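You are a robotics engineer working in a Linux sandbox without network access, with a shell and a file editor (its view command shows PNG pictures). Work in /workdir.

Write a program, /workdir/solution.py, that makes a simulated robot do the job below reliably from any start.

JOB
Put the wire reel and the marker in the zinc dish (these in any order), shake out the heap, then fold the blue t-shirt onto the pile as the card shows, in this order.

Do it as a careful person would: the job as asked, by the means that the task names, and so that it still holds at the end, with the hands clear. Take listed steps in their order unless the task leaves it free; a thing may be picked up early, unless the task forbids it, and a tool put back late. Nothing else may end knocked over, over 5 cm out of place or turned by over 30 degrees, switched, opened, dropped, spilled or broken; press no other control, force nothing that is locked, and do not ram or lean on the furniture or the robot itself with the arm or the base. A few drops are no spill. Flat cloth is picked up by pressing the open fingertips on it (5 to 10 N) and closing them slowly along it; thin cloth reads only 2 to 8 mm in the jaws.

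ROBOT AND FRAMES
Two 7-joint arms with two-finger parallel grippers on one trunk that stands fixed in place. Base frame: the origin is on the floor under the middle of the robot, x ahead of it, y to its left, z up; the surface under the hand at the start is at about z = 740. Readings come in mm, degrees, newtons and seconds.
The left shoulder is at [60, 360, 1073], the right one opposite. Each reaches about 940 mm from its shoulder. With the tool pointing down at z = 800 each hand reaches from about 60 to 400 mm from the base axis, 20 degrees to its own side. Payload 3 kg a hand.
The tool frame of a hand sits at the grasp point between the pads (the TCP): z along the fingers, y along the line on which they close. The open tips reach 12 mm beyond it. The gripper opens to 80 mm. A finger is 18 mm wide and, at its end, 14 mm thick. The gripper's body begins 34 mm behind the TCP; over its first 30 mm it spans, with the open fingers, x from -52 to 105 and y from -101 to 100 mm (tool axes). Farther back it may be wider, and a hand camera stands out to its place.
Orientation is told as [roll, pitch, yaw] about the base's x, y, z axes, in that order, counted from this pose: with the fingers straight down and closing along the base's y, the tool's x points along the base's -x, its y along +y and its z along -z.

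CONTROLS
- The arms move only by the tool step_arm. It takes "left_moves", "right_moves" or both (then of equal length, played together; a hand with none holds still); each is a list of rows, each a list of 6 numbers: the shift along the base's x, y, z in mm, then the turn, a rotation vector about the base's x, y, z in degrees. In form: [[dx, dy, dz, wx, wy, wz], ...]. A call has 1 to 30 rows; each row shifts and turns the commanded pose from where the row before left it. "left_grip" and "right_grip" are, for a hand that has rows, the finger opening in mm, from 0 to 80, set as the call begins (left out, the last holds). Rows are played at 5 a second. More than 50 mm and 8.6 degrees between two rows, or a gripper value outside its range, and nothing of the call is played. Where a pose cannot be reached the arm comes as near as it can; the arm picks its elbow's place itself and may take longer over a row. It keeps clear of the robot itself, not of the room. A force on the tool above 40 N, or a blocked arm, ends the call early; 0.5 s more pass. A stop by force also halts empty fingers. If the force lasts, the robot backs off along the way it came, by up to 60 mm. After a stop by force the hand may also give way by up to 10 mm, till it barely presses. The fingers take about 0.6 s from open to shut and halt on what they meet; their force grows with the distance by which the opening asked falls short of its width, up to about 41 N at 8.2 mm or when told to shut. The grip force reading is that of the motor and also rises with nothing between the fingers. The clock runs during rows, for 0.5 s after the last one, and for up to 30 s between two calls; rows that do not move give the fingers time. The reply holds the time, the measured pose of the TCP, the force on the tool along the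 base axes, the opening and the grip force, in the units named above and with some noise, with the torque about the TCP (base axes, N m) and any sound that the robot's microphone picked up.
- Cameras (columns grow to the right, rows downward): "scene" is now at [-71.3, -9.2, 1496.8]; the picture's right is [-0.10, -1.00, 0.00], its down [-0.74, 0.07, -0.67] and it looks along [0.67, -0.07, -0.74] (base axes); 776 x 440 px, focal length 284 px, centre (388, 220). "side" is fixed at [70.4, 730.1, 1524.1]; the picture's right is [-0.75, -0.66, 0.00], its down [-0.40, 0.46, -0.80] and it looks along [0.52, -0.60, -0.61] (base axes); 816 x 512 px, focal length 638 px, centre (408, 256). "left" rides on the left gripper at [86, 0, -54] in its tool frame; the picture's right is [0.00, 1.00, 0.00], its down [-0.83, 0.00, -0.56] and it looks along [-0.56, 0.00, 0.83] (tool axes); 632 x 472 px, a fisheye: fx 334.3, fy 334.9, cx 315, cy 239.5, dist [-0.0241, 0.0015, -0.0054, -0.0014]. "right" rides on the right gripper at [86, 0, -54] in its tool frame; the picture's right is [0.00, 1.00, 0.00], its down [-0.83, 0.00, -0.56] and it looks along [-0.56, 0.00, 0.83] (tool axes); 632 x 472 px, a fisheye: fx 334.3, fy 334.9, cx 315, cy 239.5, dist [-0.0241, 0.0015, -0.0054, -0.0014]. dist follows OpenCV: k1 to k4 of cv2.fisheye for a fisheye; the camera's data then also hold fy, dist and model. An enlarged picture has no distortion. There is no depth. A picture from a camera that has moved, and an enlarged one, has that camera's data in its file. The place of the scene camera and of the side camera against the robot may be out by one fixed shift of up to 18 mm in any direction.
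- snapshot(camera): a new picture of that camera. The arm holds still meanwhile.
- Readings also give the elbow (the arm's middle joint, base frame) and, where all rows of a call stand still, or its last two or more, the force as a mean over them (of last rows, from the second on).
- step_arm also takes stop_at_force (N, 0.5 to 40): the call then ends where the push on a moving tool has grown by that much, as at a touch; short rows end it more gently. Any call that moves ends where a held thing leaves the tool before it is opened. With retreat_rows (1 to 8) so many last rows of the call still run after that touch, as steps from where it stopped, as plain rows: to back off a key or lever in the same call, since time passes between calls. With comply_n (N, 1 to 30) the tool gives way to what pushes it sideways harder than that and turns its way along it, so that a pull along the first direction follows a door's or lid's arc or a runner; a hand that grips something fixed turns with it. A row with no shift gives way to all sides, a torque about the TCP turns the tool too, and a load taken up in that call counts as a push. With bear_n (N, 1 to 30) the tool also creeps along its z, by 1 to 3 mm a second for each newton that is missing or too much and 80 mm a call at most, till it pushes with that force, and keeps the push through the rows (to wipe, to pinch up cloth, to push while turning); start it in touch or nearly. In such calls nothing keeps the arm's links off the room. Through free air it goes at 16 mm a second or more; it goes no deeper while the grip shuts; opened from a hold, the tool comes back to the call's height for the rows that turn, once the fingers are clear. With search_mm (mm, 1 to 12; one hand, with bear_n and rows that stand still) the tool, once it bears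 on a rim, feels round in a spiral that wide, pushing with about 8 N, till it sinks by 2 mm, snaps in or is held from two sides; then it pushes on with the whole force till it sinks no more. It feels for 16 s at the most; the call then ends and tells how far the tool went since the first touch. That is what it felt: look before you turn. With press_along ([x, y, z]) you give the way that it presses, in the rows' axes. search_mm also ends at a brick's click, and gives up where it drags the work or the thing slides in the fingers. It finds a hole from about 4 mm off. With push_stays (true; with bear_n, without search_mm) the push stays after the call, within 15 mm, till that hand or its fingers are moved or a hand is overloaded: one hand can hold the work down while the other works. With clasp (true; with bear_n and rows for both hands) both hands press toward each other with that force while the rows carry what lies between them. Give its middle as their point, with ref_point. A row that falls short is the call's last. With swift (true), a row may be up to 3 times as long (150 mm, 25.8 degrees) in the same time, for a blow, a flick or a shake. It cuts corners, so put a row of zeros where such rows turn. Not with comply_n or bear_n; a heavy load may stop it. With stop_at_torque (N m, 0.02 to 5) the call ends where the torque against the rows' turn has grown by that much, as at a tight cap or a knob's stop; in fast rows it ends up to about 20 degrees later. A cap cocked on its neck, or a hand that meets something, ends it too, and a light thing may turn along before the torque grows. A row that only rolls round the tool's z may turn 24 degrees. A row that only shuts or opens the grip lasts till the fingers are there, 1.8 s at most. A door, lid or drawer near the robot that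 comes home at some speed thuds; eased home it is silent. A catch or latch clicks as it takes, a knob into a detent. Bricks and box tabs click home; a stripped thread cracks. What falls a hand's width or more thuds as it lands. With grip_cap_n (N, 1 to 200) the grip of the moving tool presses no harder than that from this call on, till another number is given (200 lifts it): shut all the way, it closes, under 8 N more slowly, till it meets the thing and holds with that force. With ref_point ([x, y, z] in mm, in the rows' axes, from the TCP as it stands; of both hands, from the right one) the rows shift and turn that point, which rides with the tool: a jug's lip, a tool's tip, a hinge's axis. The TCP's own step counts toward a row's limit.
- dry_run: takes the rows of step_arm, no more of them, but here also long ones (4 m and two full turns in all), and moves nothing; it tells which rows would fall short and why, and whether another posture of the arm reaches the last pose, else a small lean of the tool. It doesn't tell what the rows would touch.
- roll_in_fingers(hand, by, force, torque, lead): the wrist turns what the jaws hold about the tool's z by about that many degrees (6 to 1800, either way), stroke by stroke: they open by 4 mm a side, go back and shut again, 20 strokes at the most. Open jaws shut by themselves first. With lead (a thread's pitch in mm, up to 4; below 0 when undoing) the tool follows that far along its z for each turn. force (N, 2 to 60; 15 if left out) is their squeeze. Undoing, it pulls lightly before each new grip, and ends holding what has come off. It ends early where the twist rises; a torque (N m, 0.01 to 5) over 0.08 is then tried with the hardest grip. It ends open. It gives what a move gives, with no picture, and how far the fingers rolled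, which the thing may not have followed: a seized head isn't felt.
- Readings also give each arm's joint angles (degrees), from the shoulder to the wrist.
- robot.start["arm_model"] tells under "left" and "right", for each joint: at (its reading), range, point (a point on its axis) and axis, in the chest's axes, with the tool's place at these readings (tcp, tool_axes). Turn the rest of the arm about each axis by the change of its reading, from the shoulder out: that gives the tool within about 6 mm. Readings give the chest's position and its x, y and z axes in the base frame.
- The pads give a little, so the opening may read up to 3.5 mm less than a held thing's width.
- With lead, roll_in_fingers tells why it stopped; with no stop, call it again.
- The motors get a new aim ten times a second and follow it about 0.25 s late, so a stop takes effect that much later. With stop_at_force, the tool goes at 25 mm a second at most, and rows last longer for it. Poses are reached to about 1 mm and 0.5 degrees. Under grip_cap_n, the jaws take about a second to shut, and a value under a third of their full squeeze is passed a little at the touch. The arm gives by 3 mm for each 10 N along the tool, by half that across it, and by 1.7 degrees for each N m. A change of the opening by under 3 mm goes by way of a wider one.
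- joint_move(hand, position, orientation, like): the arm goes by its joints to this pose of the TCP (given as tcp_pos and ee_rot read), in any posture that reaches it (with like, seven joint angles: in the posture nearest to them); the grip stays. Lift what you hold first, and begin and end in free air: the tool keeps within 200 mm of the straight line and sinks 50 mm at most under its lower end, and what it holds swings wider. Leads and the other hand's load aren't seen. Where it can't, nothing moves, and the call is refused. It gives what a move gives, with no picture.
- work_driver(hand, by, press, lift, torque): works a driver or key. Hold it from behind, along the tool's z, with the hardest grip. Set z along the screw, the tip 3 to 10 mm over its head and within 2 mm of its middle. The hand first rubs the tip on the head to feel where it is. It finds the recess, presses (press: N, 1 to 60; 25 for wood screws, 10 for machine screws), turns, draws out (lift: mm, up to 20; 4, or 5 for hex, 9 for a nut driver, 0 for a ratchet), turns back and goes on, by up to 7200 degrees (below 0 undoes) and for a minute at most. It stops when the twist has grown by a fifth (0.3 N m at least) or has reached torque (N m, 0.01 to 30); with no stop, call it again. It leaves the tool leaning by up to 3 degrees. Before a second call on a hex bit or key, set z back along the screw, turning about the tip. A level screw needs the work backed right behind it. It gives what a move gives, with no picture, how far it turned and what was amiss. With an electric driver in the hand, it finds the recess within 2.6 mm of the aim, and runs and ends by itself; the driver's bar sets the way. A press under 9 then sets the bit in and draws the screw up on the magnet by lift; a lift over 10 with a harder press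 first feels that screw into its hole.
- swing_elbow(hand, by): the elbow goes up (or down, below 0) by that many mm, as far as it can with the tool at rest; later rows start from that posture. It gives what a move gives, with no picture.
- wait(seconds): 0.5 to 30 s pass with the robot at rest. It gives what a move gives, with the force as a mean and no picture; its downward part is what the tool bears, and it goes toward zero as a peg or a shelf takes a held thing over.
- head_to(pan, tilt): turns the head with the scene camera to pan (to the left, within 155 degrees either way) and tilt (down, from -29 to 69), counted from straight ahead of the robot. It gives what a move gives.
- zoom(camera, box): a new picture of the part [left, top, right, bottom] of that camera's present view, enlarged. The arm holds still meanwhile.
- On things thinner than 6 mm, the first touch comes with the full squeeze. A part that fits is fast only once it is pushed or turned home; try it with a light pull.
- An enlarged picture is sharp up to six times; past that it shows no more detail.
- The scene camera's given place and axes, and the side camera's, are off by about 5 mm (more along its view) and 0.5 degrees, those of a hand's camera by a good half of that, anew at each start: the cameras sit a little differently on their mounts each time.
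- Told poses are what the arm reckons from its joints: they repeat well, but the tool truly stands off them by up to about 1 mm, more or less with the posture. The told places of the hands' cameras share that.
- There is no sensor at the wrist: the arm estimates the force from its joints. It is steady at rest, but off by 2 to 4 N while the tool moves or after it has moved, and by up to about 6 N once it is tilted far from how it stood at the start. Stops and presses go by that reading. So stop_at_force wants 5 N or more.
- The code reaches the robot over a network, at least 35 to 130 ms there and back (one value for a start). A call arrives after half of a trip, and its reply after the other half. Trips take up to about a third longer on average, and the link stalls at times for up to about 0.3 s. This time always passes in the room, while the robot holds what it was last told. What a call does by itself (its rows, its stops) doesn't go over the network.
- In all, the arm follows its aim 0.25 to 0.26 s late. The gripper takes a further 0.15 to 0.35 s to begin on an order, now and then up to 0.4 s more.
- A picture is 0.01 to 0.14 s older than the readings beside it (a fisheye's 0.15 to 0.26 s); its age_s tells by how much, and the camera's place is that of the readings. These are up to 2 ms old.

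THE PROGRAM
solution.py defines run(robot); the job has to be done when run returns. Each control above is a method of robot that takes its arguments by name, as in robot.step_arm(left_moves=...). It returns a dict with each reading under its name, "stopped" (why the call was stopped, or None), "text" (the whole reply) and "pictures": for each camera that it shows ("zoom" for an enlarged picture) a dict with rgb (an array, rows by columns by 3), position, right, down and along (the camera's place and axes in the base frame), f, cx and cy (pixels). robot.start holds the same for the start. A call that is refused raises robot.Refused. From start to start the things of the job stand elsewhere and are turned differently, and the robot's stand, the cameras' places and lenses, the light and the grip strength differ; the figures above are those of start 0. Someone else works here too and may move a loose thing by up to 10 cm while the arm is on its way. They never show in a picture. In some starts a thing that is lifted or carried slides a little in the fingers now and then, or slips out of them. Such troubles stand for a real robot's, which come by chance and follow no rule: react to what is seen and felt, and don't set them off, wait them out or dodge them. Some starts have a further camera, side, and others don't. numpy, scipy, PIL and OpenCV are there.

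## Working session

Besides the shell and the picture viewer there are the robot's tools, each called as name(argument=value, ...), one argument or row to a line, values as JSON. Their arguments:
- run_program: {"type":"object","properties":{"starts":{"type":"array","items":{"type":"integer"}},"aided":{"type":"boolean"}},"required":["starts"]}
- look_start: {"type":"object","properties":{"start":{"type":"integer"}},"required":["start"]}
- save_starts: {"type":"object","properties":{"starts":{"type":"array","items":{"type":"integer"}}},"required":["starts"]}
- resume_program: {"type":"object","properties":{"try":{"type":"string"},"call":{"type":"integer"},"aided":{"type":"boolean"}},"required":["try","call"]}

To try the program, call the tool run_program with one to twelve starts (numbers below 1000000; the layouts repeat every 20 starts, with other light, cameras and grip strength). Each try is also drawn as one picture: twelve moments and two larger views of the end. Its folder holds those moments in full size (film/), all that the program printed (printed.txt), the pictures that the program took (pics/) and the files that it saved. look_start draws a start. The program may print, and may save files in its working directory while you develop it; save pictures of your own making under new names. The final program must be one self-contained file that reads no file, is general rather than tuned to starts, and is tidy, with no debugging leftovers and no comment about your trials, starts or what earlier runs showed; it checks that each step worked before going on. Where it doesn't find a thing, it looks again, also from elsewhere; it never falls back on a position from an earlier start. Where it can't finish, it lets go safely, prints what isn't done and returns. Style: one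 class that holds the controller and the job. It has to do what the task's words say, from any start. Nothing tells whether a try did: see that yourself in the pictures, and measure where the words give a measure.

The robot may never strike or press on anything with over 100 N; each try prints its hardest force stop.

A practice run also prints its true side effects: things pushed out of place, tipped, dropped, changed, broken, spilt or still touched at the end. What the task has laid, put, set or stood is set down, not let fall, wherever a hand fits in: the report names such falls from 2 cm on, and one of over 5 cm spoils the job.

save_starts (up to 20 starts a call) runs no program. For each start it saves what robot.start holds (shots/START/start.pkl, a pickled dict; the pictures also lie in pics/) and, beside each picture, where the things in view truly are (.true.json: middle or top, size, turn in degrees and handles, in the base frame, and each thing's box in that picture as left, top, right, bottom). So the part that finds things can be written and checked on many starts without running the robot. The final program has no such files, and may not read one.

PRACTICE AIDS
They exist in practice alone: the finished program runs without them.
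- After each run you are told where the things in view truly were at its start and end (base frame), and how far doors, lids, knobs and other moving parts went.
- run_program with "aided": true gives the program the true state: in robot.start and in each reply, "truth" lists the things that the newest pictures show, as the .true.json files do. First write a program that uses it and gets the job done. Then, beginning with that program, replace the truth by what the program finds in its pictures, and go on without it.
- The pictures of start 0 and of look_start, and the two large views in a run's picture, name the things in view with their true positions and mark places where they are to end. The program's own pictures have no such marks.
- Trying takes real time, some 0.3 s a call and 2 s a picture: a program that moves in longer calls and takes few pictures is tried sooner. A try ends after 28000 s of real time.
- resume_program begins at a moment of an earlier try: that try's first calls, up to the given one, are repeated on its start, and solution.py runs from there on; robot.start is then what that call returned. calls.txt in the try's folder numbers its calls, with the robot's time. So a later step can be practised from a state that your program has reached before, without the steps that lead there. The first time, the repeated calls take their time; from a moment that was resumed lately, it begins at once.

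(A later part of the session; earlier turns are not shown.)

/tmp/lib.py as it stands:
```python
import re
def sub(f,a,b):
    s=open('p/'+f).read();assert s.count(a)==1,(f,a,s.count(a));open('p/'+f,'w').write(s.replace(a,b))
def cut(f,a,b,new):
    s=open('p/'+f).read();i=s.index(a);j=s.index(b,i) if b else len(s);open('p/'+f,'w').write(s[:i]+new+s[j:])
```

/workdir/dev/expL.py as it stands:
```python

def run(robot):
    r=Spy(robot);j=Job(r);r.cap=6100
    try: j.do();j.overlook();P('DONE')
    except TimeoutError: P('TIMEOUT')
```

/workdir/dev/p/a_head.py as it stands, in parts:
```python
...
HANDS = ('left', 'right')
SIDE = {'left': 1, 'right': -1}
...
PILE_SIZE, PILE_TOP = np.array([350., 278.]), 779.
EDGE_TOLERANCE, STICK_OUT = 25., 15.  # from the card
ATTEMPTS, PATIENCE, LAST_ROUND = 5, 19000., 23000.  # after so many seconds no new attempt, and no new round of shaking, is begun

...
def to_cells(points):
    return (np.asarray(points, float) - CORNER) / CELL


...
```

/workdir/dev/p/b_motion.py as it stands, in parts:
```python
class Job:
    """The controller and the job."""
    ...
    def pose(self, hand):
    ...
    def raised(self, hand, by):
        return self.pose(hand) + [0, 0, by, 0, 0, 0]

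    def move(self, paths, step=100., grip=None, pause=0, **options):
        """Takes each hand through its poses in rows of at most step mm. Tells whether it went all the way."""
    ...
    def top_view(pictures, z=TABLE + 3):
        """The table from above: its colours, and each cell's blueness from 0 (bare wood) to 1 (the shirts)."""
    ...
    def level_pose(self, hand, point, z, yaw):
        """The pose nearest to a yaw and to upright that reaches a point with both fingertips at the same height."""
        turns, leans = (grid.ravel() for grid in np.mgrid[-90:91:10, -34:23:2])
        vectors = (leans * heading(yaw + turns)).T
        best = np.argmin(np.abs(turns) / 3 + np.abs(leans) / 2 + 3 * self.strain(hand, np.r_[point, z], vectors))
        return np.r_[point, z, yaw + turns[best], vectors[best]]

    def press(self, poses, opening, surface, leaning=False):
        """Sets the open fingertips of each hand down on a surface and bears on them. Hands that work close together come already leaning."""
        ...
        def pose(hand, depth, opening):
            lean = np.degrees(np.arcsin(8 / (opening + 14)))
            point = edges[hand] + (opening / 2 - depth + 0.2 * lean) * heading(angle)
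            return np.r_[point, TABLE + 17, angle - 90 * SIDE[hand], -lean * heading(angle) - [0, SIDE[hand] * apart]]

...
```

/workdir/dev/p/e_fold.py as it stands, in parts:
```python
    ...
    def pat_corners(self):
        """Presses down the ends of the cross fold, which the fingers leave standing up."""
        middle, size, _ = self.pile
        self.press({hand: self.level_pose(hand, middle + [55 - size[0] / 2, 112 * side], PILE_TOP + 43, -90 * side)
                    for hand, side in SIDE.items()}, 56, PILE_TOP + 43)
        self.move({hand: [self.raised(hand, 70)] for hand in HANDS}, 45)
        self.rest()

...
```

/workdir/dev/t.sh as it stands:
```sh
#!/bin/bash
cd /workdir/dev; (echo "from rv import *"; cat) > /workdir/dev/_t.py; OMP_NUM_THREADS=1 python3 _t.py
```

```bash
cd /workdir/runs; cat /tmp/s4.txt | cut -c1-250; for s in 40 43 47 48 55 57 42 52; do echo == $s; awk '/   near/{f=1} f&&/     shirt/{print}' 029_start$s/log.txt | head -3; done; awk '/   near/{f=1} f' 029_start47/log.txt | cut -c1-210 | head -22; python3 - <<'E'
from PIL import Image
import glob
W=Image.new('RGB',(1600,1000))
for k,s in enumerate((40,47,48,55)):
    im=Image.open(f'/workdir/runs/029_start{s}/film.png'); print(im.size)
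E
```

```text
== 40
     shirt 573,-272,802 584,-410,794 496,-348,786 506,-249,791 626,-341,781 top 819 open 0.28
     shirt 574,-612,802 585,-750,794 497,-688,786 506,-589,791 627,-681,781 top 819 open 0.28
== 43
     shirt 584,-326,795 598,-465,790 486,-443,789 523,-264,789 641,-347,781 top 823 open 0.28
     shirt 585,-540,795 600,-679,790 488,-659,789 523,-479,788 641,-561,781 top 823 open 0.28
     shirt 549,36,942 627,-62,1010 656,-29,1393 675,56,1219 664,10,1589 top 1682 open 0.06
== 47
     shirt 566,-299,784 564,-390,793 458,-413,790 487,-314,789 617,-336,781 top 819 open 0.28
     shirt 567,-515,784 569,-605,793 464,-633,789 489,-532,789 619,-547,781 top 819 open 0.28
== 48
     shirt 593,-231,789 569,-382,785 490,-398,788 455,-244,803 626,-358,781 top 826 open 0.29
     shirt 595,-553,789 573,-705,784 495,-723,788 456,-570,803 630,-679,781 top 825 open 0.29
== 55
     shirt 587,-313,810 588,-453,793 434,-451,798 406,-261,796 594,-368,781 top 834 open 0.24
     shirt 588,-537,809 589,-676,792 436,-676,798 407,-485,796 595,-592,781 top 834 open 0.25
== 57
     shirt 577,-272,805 550,-417,795 459,-421,788 444,-230,791 602,-351,781 top 822 open 0.28
     shirt 578,-500,805 553,-645,795 462,-650,788 445,-459,791 604,-578,781 top 822 open 0.28
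== 42
     shirt 579,-262,783 538,-508,741 490,-405,785 462,-213,796 602,-368,781 top 829 open 0.29
     shirt 580,-492,783 542,-723,741 493,-635,785 463,-443,796 604,-597,781 top 829 open 0.28
     shirt 566,82,970 625,-65,1028 644,33,1492 688,58,1231 651,14,1591 top 1680 open 0.06
== 52
     shirt 594,-220,786 585,-491,795 523,-402,788 445,-231,800 634,-317,781 top 828 open 0.28
     shirt 594,-437,786 589,-708,794 526,-620,788 445,-450,800 636,-534,781 top 828 open 0.28
     shirt 575,70,945 592,-79,1043 658,11,1443 678,68,1207 669,-2,1563 top 1675 open 0.07
   near 280.0 340.08 645.08
#203 t325.3|4312 carry<sweep 14  l:644,-264,1160 F-1,-1,-3 w6.9 r[22,-23,-95] q[44,45,6,50,-5,54,-41] r:644,-417,1161 F0,0,1 w7.1 r[0,-11,90] q[0,5,-10,98,12,78,-102]
#204 t328.9|4422 carry<sweep 15  l:313,-263,819 F-1,-2,-1 w6.9 r[1,-11,-90] q[59,38,9,106,-4,26,-21] r:315,-415,819 F1,1,4 w7.3 r[18,-10,89] q[2,-3,-16,168,8,35,-112]
#205 t330.2|4451 slip_off<onto_pile 1  l:313,-263,819 F-2,-1,-1 w25.9 r[1,-11,-90] q[59,38,9,106,-4,26,-21] r:314,-415,819 F0,0,1 w26.3 r[18,-10,89] q[2,-3,-16,168,8,35,-112]
#206 t332.1|4475 slip_off<onto_pile 3  l:282,-263,909 F-1,0,-1 w44.0 r[0,-10,-90] q[59,27,12,110,-2,34,-19] r:283,-415,908 F-1,0,3 w44.2 r[24,-10,88] q[-2,-25,-15,168,-3,62,-103]
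#207 t334.4|4478 press<pat_corners 2  l:334,-232,971 F-2,0,0 w55.9 r[0,0,-90] q[56,24,10,102,-5,55,-22] r:334,-456,972 F0,2,2 w56.3 r[2,-1,90] q[-8,-40,-14,170,-11,52,-101]
#208 t336.4|4486 press<pat_corners 3  l:335,-232,841 F0,-1,0 w55.9 r[0,0,-90] q[58,36,7,104,-6,41,-21] r:334,-456,842 F0,2,2 w56.3 r[0,-20,90] q[15,-10,-42,169,23,29,-137]
#209 t337.6|4498 press<pat_corners 3  l:335,-232,831 F2,-1,0 w55.9 r[0,0,-90] q[58,37,7,103,-6,40,-21] r:334,-455,839 F1,2,2 w56.3 r[0,-20,90] q[16,-9,-43,169,25,29,-138]
#210 t338.8|4518 press<pat_corners 3  l:335,-232,822 F0,0,-1 w55.9 r[0,0,-90] q[58,38,7,103,-6,40,-21] r:335,-454,836 F1,1,2 w56.3 r[0,-20,90] q[18,-8,-43,169,27,28,-140]
#211 t340.0|4539 press<pat_corners 3  l:336,-232,813 F1,-1,0 w55.9 r[0,0,-90] q[59,39,7,103,-7,39,-21] r:334,-451,830 F0,0,2 w56.3 r[0,-20,90] q[20,-7,-44,169,31,27,-142]
#212 t341.7|4563 pat_corners<fold_shirt 2  l:336,-232,882 F0,0,-3 w55.9 r[0,0,-90] q[58,31,8,104,-6,45,-21] r:335,-451,900 F0,2,2 w56.3 r[0,-20,90] q[4,-25,-35,170,6,40,-122]
#213 t344.4|4565 rest<pat_corners 7  l:329,210,1401 F-1,0,0 w79.9 r[0,0,0] q[37,-33,-4,100,-3,113,32] r:329,-210,1399 F0,1,1 w79.9 r[0,0,0] q[-19,-39,24,100,16,116,7]
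#214 t345.8|4568 peek<pile_view 3  r:383,-344,1200 F0,1,0 w79.9 r[0,0,0] q[-21,-45,16,138,12,86,-10]
#215 t0.0|4570 peek<pile_view snapshot right
     shirt 566,-299,784 564,-390,793 458,-413,790 487,-314,789 617,-336,781 top 819 open 0.28
   on pile [3, 10] [19, 3] [0, 2] 760
#216 t348.2|4572 push_pile<fold_shirt 8  r:460,-146,785 F1,0,1 w79.9 r[0,30,90] q[-2,32,36,129,-53,59,-14]
#217 t349.4|4574 push_pile<fold_shirt 3  r:461,-148,755 F-2,-1,5 w79.9 r[0,30,90] q[0,36,34,127,-56,57,-12]
#218 t355.4|4773 shove<push_pile 27  r:461,-401,755 F1,2,2 w79.9 r[0,30,90] q[-21,25,19,144,-76,39,-22]
#219 t356.4|4781 push_pile<fold_shirt 3  r:462,-388,755 F1,-1,0 w79.9 r[0,30,90] q[-20,25,20,143,-75,40,-21]
     ! stopped in row 2 (right hand): the force on the tool passed its limit at 40 N (the readings are from after the stop); the commanded pose is now the measured one
#220 t358.3|4810 peek<pile_view 6  r:382,-561,1200 F1,0,1 w79.9 r[0,0,0] q[-30,-32,-2,131,-1,81,-31]
(1280, 1000)
(1280, 1000)
(1280, 1000)
(1280, 1000)
```

```bash
cd /workdir/runs; ls 029_start47/film 029_start55/film; for s in 40 48 55 57; do echo == $s; awk '/   near/{f=1} f' 029_start$s/log.txt | grep "pat_corners" | cut -c1-210 | sed -n 2,5p; done; python3 - <<'E'
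from PIL import Image
W=Image.new('RGB',(1280,1300))
for k,s in enumerate((47,55,48)):
    im=Image.open(f'/workdir/runs/029_start{s}/film.png'); W.paste(im.crop((0,570,1280,1000)),(0,k*432))
W.save('/workdir/dev/out/a.png')
E
```

```text
029_start47/film:
00_0s.png
01_24s.png
02_61s.png
03_78s.png
04_96s.png
05_109s.png
06_148s.png
07_180s.png
08_212s.png
09_234s.png
10_309s.png
11_362s.png

029_start55/film:
00_0s.png
01_26s.png
02_64s.png
03_86s.png
04_119s.png
05_132s.png
06_178s.png
07_205s.png
08_249s.png
09_283s.png
10_371s.png
11_403s.png
== 40
#215 t332.0|4470 press<pat_corners 3  l:346,-238,840 F-1,2,-1 w55.6 r[0,0,-90] q[68,37,-3,101,3,42,-28] r:346,-461,842 F1,0,2 w56.0 r[0,-14,90] q[11,-8,-35,169,19,25,-131]
#216 t333.2|4482 press<pat_corners 3  l:347,-238,831 F-1,0,-2 w55.6 r[0,0,-90] q[67,38,-3,101,3,42,-28] r:346,-460,837 F0,-1,1 w56.0 r[0,-14,90] q[12,-7,-35,169,22,24,-132]
#217 t334.4|4503 press<pat_corners 3  l:347,-238,819 F2,0,1 w55.6 r[0,0,-90] q[67,39,-3,100,3,40,-28] r:347,-459,832 F0,0,0 w56.0 r[0,-14,90] q[14,-6,-36,169,25,23,-135]
#218 t335.6|4523 press<pat_corners 3  l:347,-238,812 F2,0,0 w55.6 r[0,0,-90] q[67,40,-3,100,3,40,-28] r:347,-457,828 F0,-1,0 w56.0 r[0,-14,90] q[15,-4,-36,168,28,23,-137]
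== 48
#247 t387.2|5690 press<pat_corners 3  l:347,-230,840 F0,-1,2 w55.7 r[0,0,-90] q[50,37,16,102,-14,42,-17] r:347,-454,842 F0,-1,0 w56.0 r[0,-16,90] q[0,-7,-22,168,28,27,-137]
#248 t388.4|5703 press<pat_corners 3  l:347,-231,835 F-1,-1,2 w55.7 r[0,0,-90] q[50,38,16,102,-14,42,-17] r:347,-453,836 F-1,-1,0 w56.0 r[0,-16,90] q[1,-6,-22,168,30,26,-139]
#249 t389.6|5715 press<pat_corners 3  l:347,-230,831 F-1,0,3 w55.7 r[0,0,-90] q[50,38,15,102,-15,41,-17] r:347,-452,832 F0,-1,0 w56.0 r[0,-16,90] q[2,-5,-22,168,32,26,-140]
#250 t390.8|5732 press<pat_corners 3  l:348,-230,828 F-1,0,2 w55.7 r[0,0,-90] q[50,38,15,102,-15,41,-17] r:347,-450,825 F-1,-1,1 w56.0 r[0,-16,90] q[3,-3,-22,168,35,25,-143]
== 55
#231 t375.3|4884 press<pat_corners 3  l:344,-249,840 F0,0,2 w56.1 r[0,0,-90] q[54,39,12,98,-11,44,-18] r:344,-473,841 F-2,1,-1 w55.8 r[0,-12,90] q[24,-11,-52,170,5,23,-123]
#232 t376.5|4897 press<pat_corners 3  l:343,-250,836 F1,-1,2 w56.1 r[0,0,-90] q[54,39,12,98,-11,44,-18] r:344,-472,834 F-2,1,1 w55.8 r[0,-12,90] q[28,-8,-55,169,10,21,-126]
#233 t377.7|4920 press<pat_corners 3  l:343,-250,832 F2,0,2 w56.1 r[0,0,-90] q[54,40,12,98,-11,43,-18] r:344,-471,829 F-2,1,-1 w55.8 r[0,-12,90] q[31,-7,-57,169,14,21,-129]
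#234 t378.9|4946 press<pat_corners 3  l:343,-250,827 F0,-2,2 w56.1 r[0,0,-90] q[55,40,12,98,-11,43,-18] r:343,-469,821 F-1,1,0 w55.8 r[0,-12,90] q[37,-4,-60,169,24,20,-136]
== 57
#263 t412.6|5763 press<pat_corners 3  l:336,-221,840 F1,1,0 w56.3 r[0,0,-90] q[53,35,12,106,-11,40,-19] r:336,-446,843 F0,-1,3 w55.6 r[0,-22,90] q[32,-15,-61,170,14,29,-130]
#264 t413.7|5777 press<pat_corners 3  l:336,-221,831 F0,0,-1 w56.3 r[0,0,-90] q[53,36,12,106,-11,39,-18] r:336,-444,840 F1,-2,1 w55.6 r[0,-22,90] q[33,-14,-62,170,15,28,-131]
#265 t414.9|5794 press<pat_corners 3  l:336,-222,822 F2,2,2 w56.3 r[0,0,-90] q[54,37,12,106,-12,38,-18] r:336,-443,836 F1,0,2 w55.6 r[0,-22,90] q[35,-13,-64,170,17,28,-133]
#266 t416.0|5810 press<pat_corners 3  l:336,-222,817 F2,0,0 w56.3 r[0,0,-90] q[54,37,12,105,-12,38,-18] r:336,-442,834 F0,-1,3 w55.6 r[0,-22,90] q[38,-12,-65,170,19,27,-134]
```

View /workdir/dev/out/a.png

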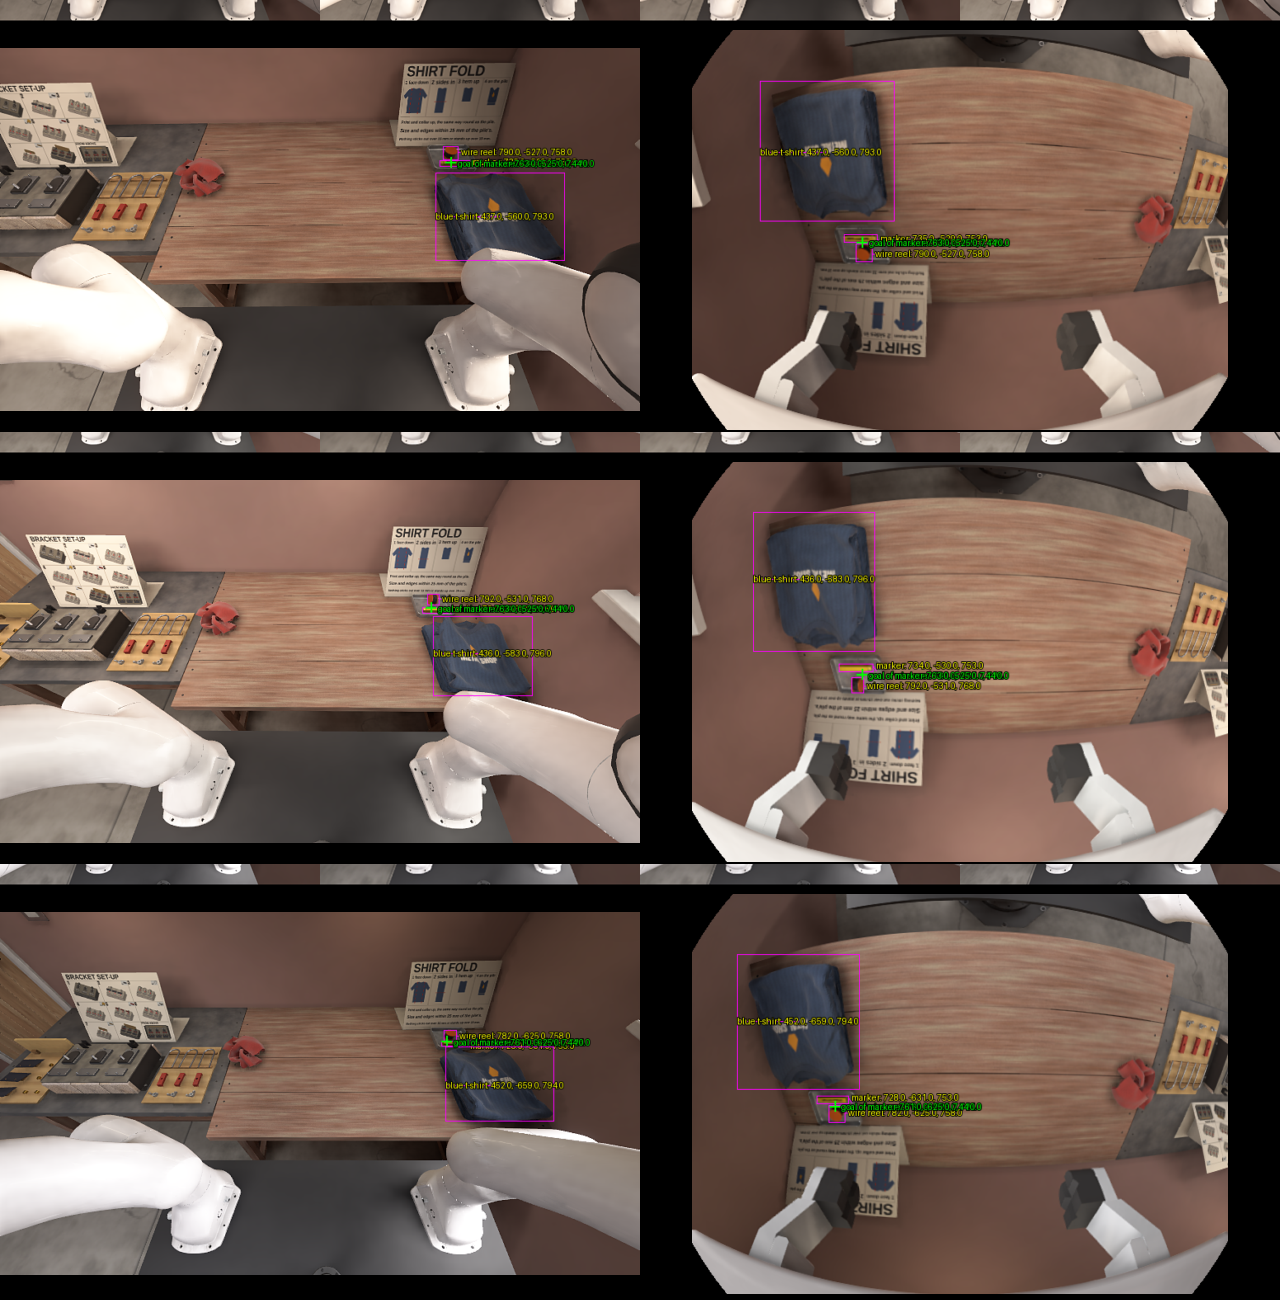

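```bash
cd /workdir/dev; python3 - <<'E'
import sys; sys.path.insert(0,'/tmp')
from lib import *
sub('e_fold.py','''        self.press({hand: self.level_pose(hand, middle + [55 - size[0] / 2, 112 * side], PILE_TOP + 43, -90 * side)
                    for hand, side in SIDE.items()}, 56, PILE_TOP + 43)
        self.move({hand: [self.raised(hand, 70)] for hand in HANDS}, 45)
''','''        poses = {hand: self.level_pose(hand, middle + [55 - size[0] / 2, 112 * side], PILE_TOP + 43, -90 * side) for hand, side in SIDE.items()}
        self.press(poses, 56, PILE_TOP + 43)
        self.move({hand: [np.r_[pose[:2], PILE_TOP + 27, pose[3:]]] for hand, pose in poses.items()}, 6, stop_at_force=9)
        self.move({hand: [self.raised(hand, 85)] for hand in HANDS}, 45)
''')
E
cat expL.py | ./mk.sh; cd sim; OMP_NUM_THREADS=1 timeout 200 python3 run1.py 0 2>&1 | tail -5 | cut -c1-250; grep -A1 pat_corners /tmp/r0/log.txt | cut -c1-220; cat /tmp/s4.txt | cut -c1-200
```

```text
Done.
0 289.13280000009195 ['set wire reel fall -4', 'set marker fall -4'] {'far': -49, 'near': 29, 'left': 10, 'right': 12, 'top': 23, 'printup': 1.0, 'neck': [115.0, 19.0], 'indish': [True, True]}
#214 t259.5|37 press<pat_corners 1  l:345,-225,972 F0,0,0 w56.0 r[0,0,-90] q[47,24,19,102,-9,56,-20] r:345,-449,972 F1,0,0 w56.0 r[2,-1,90] q[-12,-37,-6,168,-5,51,-104]
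#215 t260.8|37 press<pat_corners 3  l:345,-225,840 F-1,-1,2 w56.0 r[0,0,-90] q[48,37,17,104,-15,42,-16] r:345,-449,842 F0,0,0 w56.0 r[0,-18,90] q[6,-8,-29,168,28,28,-138]
#216 t262.1|37 press<pat_corners 3  l:345,-225,820 F2,0,0 w56.0 r[0,0,-90] q[49,39,17,103,-16,40,-16] r:345,-449,822 F0,1,0 w56.0 r[0,-18,90] q[9,-2,-29,167,39,26,-146]
#217 t263.3|37 press<pat_corners 3  l:345,-225,800 F0,0,7 w56.0 r[0,0,-90] q[49,41,16,103,-17,38,-15] r:345,-449,802 F0,1,0 w56.0 r[0,-18,90] q[10,4,-27,165,50,25,-155]
#218 t264.6|37 press<pat_corners 3  l:345,-225,800 F1,2,5 w56.0 r[0,0,-90] q[49,41,16,103,-17,38,-15] r:345,-449,801 F0,2,6 w56.0 r[0,-18,90] q[9,4,-26,165,50,25,-155]
#219 t265.7|37 pat_corners<fold_shirt 2  l:345,-225,806 F1,0,1 w56.0 r[0,0,-90] q[48,41,17,103,-18,39,-15] r:345,-449,806 F-2,0,-1 w56.0 r[0,-18,90] q[6,3,-24,165,47,25,-153]
#220 t266.7|37 pat_corners<fold_shirt 2  l:345,-225,891 F-2,0,-1 w56.0 r[0,0,-90] q[46,32,20,104,-14,47,-17] r:345,-449,891 F0,0,0 w56.0 r[0,-18,90] q[-3,-20,-23,169,14,38,-126]
#221 t269.2|37 rest<pat_corners 7  l:330,210,1400 F0,1,0 w80.0 r[0,0,0] q[17,-33,6,100,4,113,24] r:330,-210,1400 F0,0,-2 w80.0 r[0,0,0] q[-23,-40,25,99,18,117,5]
#222 t270.5|37 peek<pile_view 3  r:402,-337,1200 F0,1,2 w80.0 r[0,0,0] q[-22,-42,19,136,12,85,-9]
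At 342 s: the shirt hangs over an edge of the pile.
Done.
4 654.4511999999004 ['set wire reel fall -0', 'set marker fall -4'] {'far': -45, 'near': 27, 'left': 15, 'right': 1, 'top': 37, 'printup': 1.0, 'neck': [120.0, 24.0], 'indish': [True, True]}
```

```bash
cd /workdir/dev; cat p/[a-y]_*.py | grep -v '^\s*P(' | sed 's/= 5, 19000., 23000. /= 5, 9300., 10600. /' > /workdir/solution.py; cp -r p p_030; cp /workdir/solution.py /workdir/dev/final_030.py; grep -n "PATIENCE, LAST\|P(\|Spy\|truth\|open(" /workdir/solution.py; tail -5 /workdir/solution.py; cd sim; OMP_NUM_THREADS=1 timeout 200 python3 run1.py 0 2>&1 | tail -3 | cut -c1-200
```

```text
45:ATTEMPTS, PATIENCE, LAST_ROUND = 5, 9300., 10600.  # after so many seconds no new attempt, and no new round of shaking, is begun
        self.rest()


def run(robot):
    Job(robot).do()
Done.
0 288.97920000009185 ['set wire reel fall -4', 'set marker fall -4'] {'far': -49, 'near': 29, 'left': 10, 'right': 12, 'top': 23, 'printup': 1.0, 'neck': [115.0, 19.0], 'indish': [True, True]}
```

run_program(
  starts=[60,61,62,63,64,65,66,67,68,69],
  aided=false,
)

```text
start 60: the program ran to its end; ended at 931 s after 546 calls; force stops 4, the hardest at 40 N; side effects: none; picture: runs/030_start60/film.png
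truly, at the start (base frame, mm): wire reel middle [384.0, 66.0, 754.0], turned 73.0 degrees; odds dish top [763.0, -625.0, 744.0], turned -90.0 degrees; marker middle [492.0, -398.0, 749.0], turned 52.0 degrees; blue t-shirt middle [496.0, -153.0, 784.0], its own corners (two of the hem, then the upper outer ends) [[503.0, -247.0, 743.0], [477.0, -143.0, 742.0], [621.0, -233.0, 752.0], [436.0, -222.0, 741.0]], the middle of its top edge [527.0, -44.0, 744.0], 12% lying open; red towel middle [677.0, 370.0, 760.0], its own corners [[638.0, 365.0, 741.0], [599.0, 300.0, 762.0], [626.0, 327.0, 772.0], [707.0, 493.0, 741.0]], 25% lying open; bent rod middle [624.0, 532.0, 762.0], turned -88.0 degrees; clamp strap middle [503.0, 539.0, 756.0], turned 2.0 degrees
truly, at the end (base frame, mm): wire reel middle [791.0, -628.0, 758.0], turned 70.0 degrees; odds dish top [763.0, -625.0, 744.0], turned -90.0 degrees; marker middle [736.0, -635.0, 753.0], turned -91.0 degrees; blue t-shirt middle [452.0, -675.0, 794.0], its own corners (two of the hem, then the upper outer ends) [[593.0, -611.0, 796.0], [584.0, -771.0, 789.0], [492.0, -750.0, 784.0], [499.0, -583.0, 789.0]], the middle of its top edge [625.0, -657.0, 781.0], 29% lying open
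At 362 s: the shirt hangs over an edge of the pile.
Done.

start 61: the program ran to its end; ended at 386 s after 258 calls; force stops 8, the hardest at 40 N; side effects: none; picture: runs/030_start61/film.png
truly, at the start (base frame, mm): wire reel middle [412.0, 139.0, 754.0], turned 101.0 degrees; odds dish top [763.0, -525.0, 744.0], turned -90.0 degrees; marker middle [460.0, -288.0, 749.0], turned 57.0 degrees; blue t-shirt middle [496.0, -53.0, 784.0], its own corners (two of the hem, then the upper outer ends) [[503.0, -147.0, 743.0], [477.0, -43.0, 742.0], [621.0, -133.0, 752.0], [436.0, -122.0, 741.0]], the middle of its top edge [527.0, 56.0, 744.0], 12% lying open; red towel middle [677.0, 470.0, 760.0], its own corners [[638.0, 465.0, 741.0], [599.0, 400.0, 762.0], [626.0, 427.0, 772.0], [707.0, 593.0, 741.0]], 25% lying open; wing nut middle [426.0, 639.0, 759.0], turned -50.0 degrees
truly, at the end (base frame, mm): wire reel middle [789.0, -527.0, 758.0], turned 95.0 degrees; odds dish top [763.0, -525.0, 744.0], turned -90.0 degrees; marker middle [732.0, -524.0, 753.0], turned 90.0 degrees; blue t-shirt middle [427.0, -542.0, 794.0], its own corners (two of the hem, then the upper outer ends) [[571.0, -480.0, 784.0], [554.0, -617.0, 787.0], [443.0, -605.0, 788.0], [456.0, -445.0, 796.0]], the middle of its top edge [602.0, -554.0, 781.0], 27% lying open
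Done.

start 62: the program ran to its end; ended at 315 s after 200 calls; force stops 4, the hardest at 40 N; side effects: none; picture: runs/030_start62/film.png
truly, at the start (base frame, mm): wire reel middle [415.0, 139.0, 754.0], turned 75.0 degrees; odds dish top [763.0, -525.0, 744.0], turned -90.0 degrees; marker middle [479.0, -296.0, 749.0], turned 60.0 degrees; blue t-shirt middle [541.0, -37.0, 784.0], its own corners (two of the hem, then the upper outer ends) [[533.0, 57.0, 743.0], [559.0, -47.0, 742.0], [415.0, 44.0, 752.0], [600.0, 32.0, 741.0]], the middle of its top edge [509.0, -146.0, 744.0], 12% lying open; red towel middle [677.0, 470.0, 760.0], its own corners [[639.0, 465.0, 741.0], [599.0, 400.0, 762.0], [626.0, 426.0, 772.0], [707.0, 592.0, 741.0]], 25% lying open
truly, at the end (base frame, mm): wire reel middle [788.0, -526.0, 758.0], turned 75.0 degrees; odds dish top [758.0, -525.0, 744.0], turned -90.0 degrees; marker middle [732.0, -524.0, 753.0], turned 91.0 degrees; blue t-shirt middle [441.0, -573.0, 796.0], its own corners (two of the hem, then the upper outer ends) [[604.0, -531.0, 791.0], [581.0, -639.0, 790.0], [463.0, -678.0, 803.0], [462.0, -510.0, 805.0]], the middle of its top edge [602.0, -567.0, 784.0], 24% lying open
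Done.

start 63: the program ran to its end; ended at 323 s after 200 calls; force stops 3, the hardest at 40 N; side effects: none; picture: runs/030_start63/film.png
truly, at the start (base frame, mm): wire reel middle [459.0, 185.0, 754.0], turned 94.0 degrees; odds dish top [763.0, -525.0, 744.0], turned -90.0 degrees; marker middle [465.0, -300.0, 749.0], turned 72.0 degrees; blue t-shirt middle [541.0, -36.0, 784.0], its own corners (two of the hem, then the upper outer ends) [[533.0, 57.0, 743.0], [559.0, -47.0, 742.0], [415.0, 44.0, 752.0], [600.0, 32.0, 741.0]], the middle of its top edge [509.0, -146.0, 744.0], 12% lying open; red towel middle [677.0, 470.0, 760.0], its own corners [[638.0, 465.0, 741.0], [599.0, 400.0, 762.0], [626.0, 427.0, 772.0], [707.0, 593.0, 741.0]], 25% lying open
truly, at the end (base frame, mm): wire reel middle [791.0, -527.0, 758.0], turned 98.0 degrees; odds dish top [763.0, -525.0, 744.0], turned -90.0 degrees; marker middle [731.0, -519.0, 753.0], turned 89.0 degrees; blue t-shirt middle [436.0, -567.0, 794.0], its own corners (two of the hem, then the upper outer ends) [[592.0, -498.0, 785.0], [567.0, -617.0, 788.0], [490.0, -650.0, 793.0], [443.0, -461.0, 791.0]], the middle of its top edge [612.0, -541.0, 781.0], 26% lying open
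Done.

start 64: the program ran to its end; ended at 381 s after 235 calls; force stops 1, the hardest at 40 N; side effects: none; picture: runs/030_start64/film.png
truly, at the start (base frame, mm): wire reel middle [457.0, -32.0, 754.0], turned 98.0 degrees; odds dish top [763.0, -725.0, 744.0], turned -90.0 degrees; marker middle [430.0, -502.0, 749.0], turned 76.0 degrees; blue t-shirt middle [496.0, -253.0, 784.0], its own corners (two of the hem, then the upper outer ends) [[503.0, -347.0, 743.0], [477.0, -243.0, 742.0], [621.0, -333.0, 752.0], [436.0, -322.0, 741.0]], the middle of its top edge [527.0, -144.0, 744.0], 12% lying open; red towel middle [677.0, 270.0, 760.0], its own corners [[638.0, 265.0, 741.0], [599.0, 200.0, 762.0], [626.0, 227.0, 772.0], [707.0, 393.0, 741.0]], 25% lying open; bent rod middle [624.0, 432.0, 762.0], turned -88.0 degrees; clamp strap middle [503.0, 439.0, 756.0], turned 2.0 degrees; wing nut middle [426.0, 439.0, 759.0], turned -50.0 degrees
truly, at the end (base frame, mm): wire reel middle [794.0, -727.0, 758.0], turned 82.0 degrees; odds dish top [763.0, -725.0, 744.0], turned -90.0 degrees; marker middle [741.0, -724.0, 753.0], turned -91.0 degrees; blue t-shirt middle [436.0, -772.0, 795.0], its own corners (two of the hem, then the upper outer ends) [[576.0, -727.0, 799.0], [551.0, -847.0, 795.0], [489.0, -828.0, 784.0], [497.0, -662.0, 807.0]], the middle of its top edge [613.0, -768.0, 781.0], 26% lying open
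Done.

start 65: the program ran to its end; ended at 404 s after 252 calls; force stops 0; side effects: none; picture: runs/030_start65/film.png
truly, at the start (base frame, mm): wire reel middle [431.0, 153.0, 754.0], turned 69.0 degrees; odds dish top [763.0, -525.0, 744.0], turned -90.0 degrees; marker middle [397.0, -280.0, 749.0], turned 59.0 degrees; blue t-shirt middle [541.0, -36.0, 784.0], its own corners (two of the hem, then the upper outer ends) [[533.0, 57.0, 743.0], [559.0, -47.0, 742.0], [415.0, 44.0, 752.0], [600.0, 32.0, 741.0]], the middle of its top edge [509.0, -146.0, 744.0], 12% lying open; red towel middle [677.0, 470.0, 760.0], its own corners [[638.0, 465.0, 741.0], [599.0, 400.0, 762.0], [626.0, 427.0, 772.0], [707.0, 593.0, 741.0]], 25% lying open
truly, at the end (base frame, mm): wire reel middle [794.0, -522.0, 758.0], turned 64.0 degrees; odds dish top [763.0, -525.0, 744.0], turned -90.0 degrees; marker middle [742.0, -522.0, 753.0], turned 90.0 degrees; blue t-shirt middle [433.0, -564.0, 793.0], its own corners (two of the hem, then the upper outer ends) [[599.0, -488.0, 789.0], [575.0, -643.0, 804.0], [407.0, -671.0, 791.0], [469.0, -478.0, 788.0]], the middle of its top edge [605.0, -553.0, 781.0], 26% lying open
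Done.

start 66: the program ran to its end; ended at 776 s after 465 calls; force stops 1, the hardest at 40 N; side effects: none; picture: runs/030_start66/film.png
truly, at the start (base frame, mm): wire reel middle [363.0, 177.0, 754.0], turned 63.0 degrees; odds dish top [763.0, -525.0, 744.0], turned -90.0 degrees; marker middle [487.0, -293.0, 749.0], turned 109.0 degrees; blue t-shirt middle [541.0, -36.0, 784.0], its own corners (two of the hem, then the upper outer ends) [[533.0, 57.0, 743.0], [559.0, -47.0, 742.0], [415.0, 44.0, 752.0], [600.0, 32.0, 741.0]], the middle of its top edge [509.0, -146.0, 744.0], 12% lying open; red towel middle [677.0, 470.0, 760.0], its own corners [[638.0, 465.0, 741.0], [599.0, 400.0, 762.0], [626.0, 427.0, 772.0], [707.0, 593.0, 741.0]], 25% lying open
truly, at the end (base frame, mm): wire reel middle [793.0, -531.0, 758.0], turned 62.0 degrees; odds dish top [763.0, -525.0, 744.0], turned -90.0 degrees; marker middle [739.0, -532.0, 753.0], turned -90.0 degrees; blue t-shirt middle [444.0, -575.0, 795.0], its own corners (two of the hem, then the upper outer ends) [[601.0, -535.0, 791.0], [565.0, -628.0, 798.0], [510.0, -604.0, 793.0], [438.0, -493.0, 788.0]], the middle of its top edge [615.0, -584.0, 781.0], 25% lying open
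At 308 s: the shirt is folded too large.
At 452 s: the shirt slipped out of the fingers.
Done.

start 67: the program ran to its end; ended at 400 s after 240 calls; force stops 7, the hardest at 40 N; side effects: none; picture: runs/030_start67/film.png
truly, at the start (base frame, mm): wire reel middle [416.0, 174.0, 754.0], turned 64.0 degrees; odds dish top [763.0, -525.0, 744.0], turned -90.0 degrees; marker middle [475.0, -283.0, 749.0], turned 51.0 degrees; blue t-shirt middle [496.0, -53.0, 784.0], its own corners (two of the hem, then the upper outer ends) [[503.0, -147.0, 743.0], [477.0, -43.0, 742.0], [621.0, -133.0, 752.0], [436.0, -122.0, 741.0]], the middle of its top edge [527.0, 56.0, 744.0], 12% lying open; red towel middle [677.0, 470.0, 760.0], its own corners [[638.0, 465.0, 741.0], [599.0, 400.0, 762.0], [626.0, 427.0, 772.0], [707.0, 593.0, 741.0]], 25% lying open
truly, at the end (base frame, mm): wire reel middle [792.0, -523.0, 758.0], turned 64.0 degrees; odds dish top [763.0, -525.0, 744.0], turned -90.0 degrees; marker middle [735.0, -521.0, 753.0], turned 90.0 degrees; blue t-shirt middle [426.0, -557.0, 794.0], its own corners (two of the hem, then the upper outer ends) [[587.0, -467.0, 792.0], [531.0, -579.0, 800.0], [482.0, -654.0, 786.0], [480.0, -522.0, 789.0]], the middle of its top edge [596.0, -547.0, 781.0], 26% lying open
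Done.

start 68: the program ran to its end; ended at 409 s after 268 calls; force stops 1, the hardest at 40 N; side effects: none; picture: runs/030_start68/film.png
truly, at the start (base frame, mm): wire reel middle [414.0, 55.0, 754.0], turned 66.0 degrees; odds dish top [763.0, -625.0, 744.0], turned -90.0 degrees; marker middle [478.0, -376.0, 749.0], turned 88.0 degrees; blue t-shirt middle [496.0, -153.0, 784.0], its own corners (two of the hem, then the upper outer ends) [[503.0, -247.0, 743.0], [477.0, -143.0, 742.0], [621.0, -233.0, 752.0], [436.0, -222.0, 741.0]], the middle of its top edge [527.0, -44.0, 744.0], 12% lying open; red towel middle [677.0, 370.0, 760.0], its own corners [[638.0, 365.0, 741.0], [599.0, 300.0, 762.0], [626.0, 327.0, 772.0], [707.0, 493.0, 741.0]], 25% lying open; bent rod middle [624.0, 532.0, 762.0], turned -88.0 degrees; clamp strap middle [503.0, 539.0, 756.0], turned 2.0 degrees
truly, at the end (base frame, mm): wire reel middle [790.0, -628.0, 758.0], turned 60.0 degrees; odds dish top [763.0, -625.0, 744.0], turned -90.0 degrees; marker middle [736.0, -626.0, 753.0], turned -91.0 degrees; blue t-shirt middle [446.0, -663.0, 794.0], its own corners (two of the hem, then the upper outer ends) [[591.0, -609.0, 795.0], [588.0, -753.0, 793.0], [484.0, -675.0, 785.0], [527.0, -569.0, 800.0]], the middle of its top edge [611.0, -674.0, 781.0], 26% lying open
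Done.

start 69: the program ran to its end; ended at 546 s after 350 calls; force stops 1, the hardest at 40 N; side effects: none; picture: runs/030_start69/film.png
truly, at the start (base frame, mm): wire reel middle [401.0, 88.0, 754.0], turned 102.0 degrees; odds dish top [763.0, -625.0, 744.0], turned -90.0 degrees; marker middle [470.0, -398.0, 749.0], turned 102.0 degrees; blue t-shirt middle [496.0, -153.0, 784.0], its own corners (two of the hem, then the upper outer ends) [[503.0, -247.0, 743.0], [477.0, -143.0, 742.0], [621.0, -233.0, 752.0], [436.0, -222.0, 741.0]], the middle of its top edge [527.0, -44.0, 744.0], 12% lying open; red towel middle [677.0, 370.0, 760.0], its own corners [[638.0, 365.0, 741.0], [599.0, 300.0, 762.0], [626.0, 327.0, 772.0], [707.0, 493.0, 741.0]], 25% lying open; bent rod middle [624.0, 532.0, 762.0], turned -88.0 degrees; clamp strap middle [503.0, 539.0, 756.0], turned 2.0 degrees
truly, at the end (base frame, mm): wire reel middle [784.0, -631.0, 758.0], turned 93.0 degrees; odds dish top [759.0, -625.0, 744.0], turned -90.0 degrees; marker middle [726.0, -624.0, 753.0], turned -95.0 degrees; blue t-shirt middle [432.0, -671.0, 794.0], its own corners (two of the hem, then the upper outer ends) [[585.0, -616.0, 787.0], [555.0, -745.0, 787.0], [510.0, -708.0, 786.0], [469.0, -571.0, 793.0]], the middle of its top edge [608.0, -652.0, 781.0], 27% lying open
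At 120 s: the lowest point of the shirt could not be grasped.
At 250 s: the lowest point of the shirt could not be grasped.
Done.
```

```bash
cd /workdir/dev; ./t.sh <<'E'
import re,glob,json
ims=[]
for st in range(60,70):
    d=f'/workdir/runs/030_start{st}'
    fs=sorted(glob.glob(d+'/pics/*_right.png'),key=lambda f:int(f.split('/')[-1].split('_')[0]))
    pv=[f for f in fs if 1240<ld(f)['position'][2]<1270]
    print(st,[(f.split('/')[-1][:3],np.round(ld(f)['position'][:2]).astype(int).tolist()) for f in pv])
    p=ld(pv[-1]); c,b=Job.top_view([p],PILE_TOP+9)
    i,j=np.round(to_cells([460,p['position'][1]])).astype(int)
    im=np.clip(c[i-92:i+92,j-80:j+80][::-1,::-1]*1.6,0,255).astype(np.uint8)
    im=cv2.resize(im,None,fx=2,fy=2,interpolation=cv2.INTER_CUBIC); cv2.putText(im,str(st),(5,20),0,0.7,(255,255,0),2); ims.append(im)
from PIL import Image
Image.fromarray(np.vstack([np.hstack(ims[:5]),np.hstack(ims[5:])])).save('/workdir/dev/out/a.png')
E
```

```text
60 [('047', [309, -676]), ('228', [310, -682]), ('236', [312, -351]), ('260', [309, -349]), ('269', [309, -678]), ('552', [308, -686]), ('559', [316, -350]), ('582', [312, -338]), ('590', [312, -679]), ('592', [313, -681])]
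61 [('047', [288, -542]), ('245', [288, -552]), ('260', [295, -340]), ('284', [288, -346]), ('291', [289, -549]), ('293', [284, -547])]
62 [('046', [308, -573]), ('186', [308, -578]), ('197', [313, -341]), ('222', [310, -338]), ('230', [309, -574]), ('232', [299, -574])]
63 [('046', [305, -570]), ('190', [304, -581]), ('199', [309, -347]), ('224', [304, -346]), ('230', [303, -575]), ('232', [299, -571])]
64 [('046', [298, -764]), ('227', [299, -781]), ('235', [302, -406]), ('259', [297, -405]), ('267', [299, -778]), ('269', [294, -784])]
65 [('046', [301, -559]), ('249', [301, -567]), ('255', [305, -343]), ('279', [302, -336]), ('286', [304, -566]), ('288', [293, -565])]
66 [('048', [308, -572]), ('191', [311, -583]), ('198', [313, -341]), ('223', [312, -345]), ('231', [310, -580]), ('468', [314, -586]), ('475', [316, -340]), ('498', [314, -328]), ('504', [314, -578]), ('506', [306, -579])]
67 [('047', [291, -549]), ('228', [291, -559]), ('239', [297, -346]), ('262', [291, -345]), ('271', [291, -556]), ('273', [284, -550])]
68 [('059', [307, -666]), ('261', [312, -680]), ('268', [314, -339]), ('292', [310, -329]), ('300', [310, -676]), ('302', [309, -676])]
69 [('048', [292, -665]), ('347', [293, -675]), ('356', [296, -342]), ('380', [295, -336]), ('387', [294, -673]), ('389', [292, -680])]
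```

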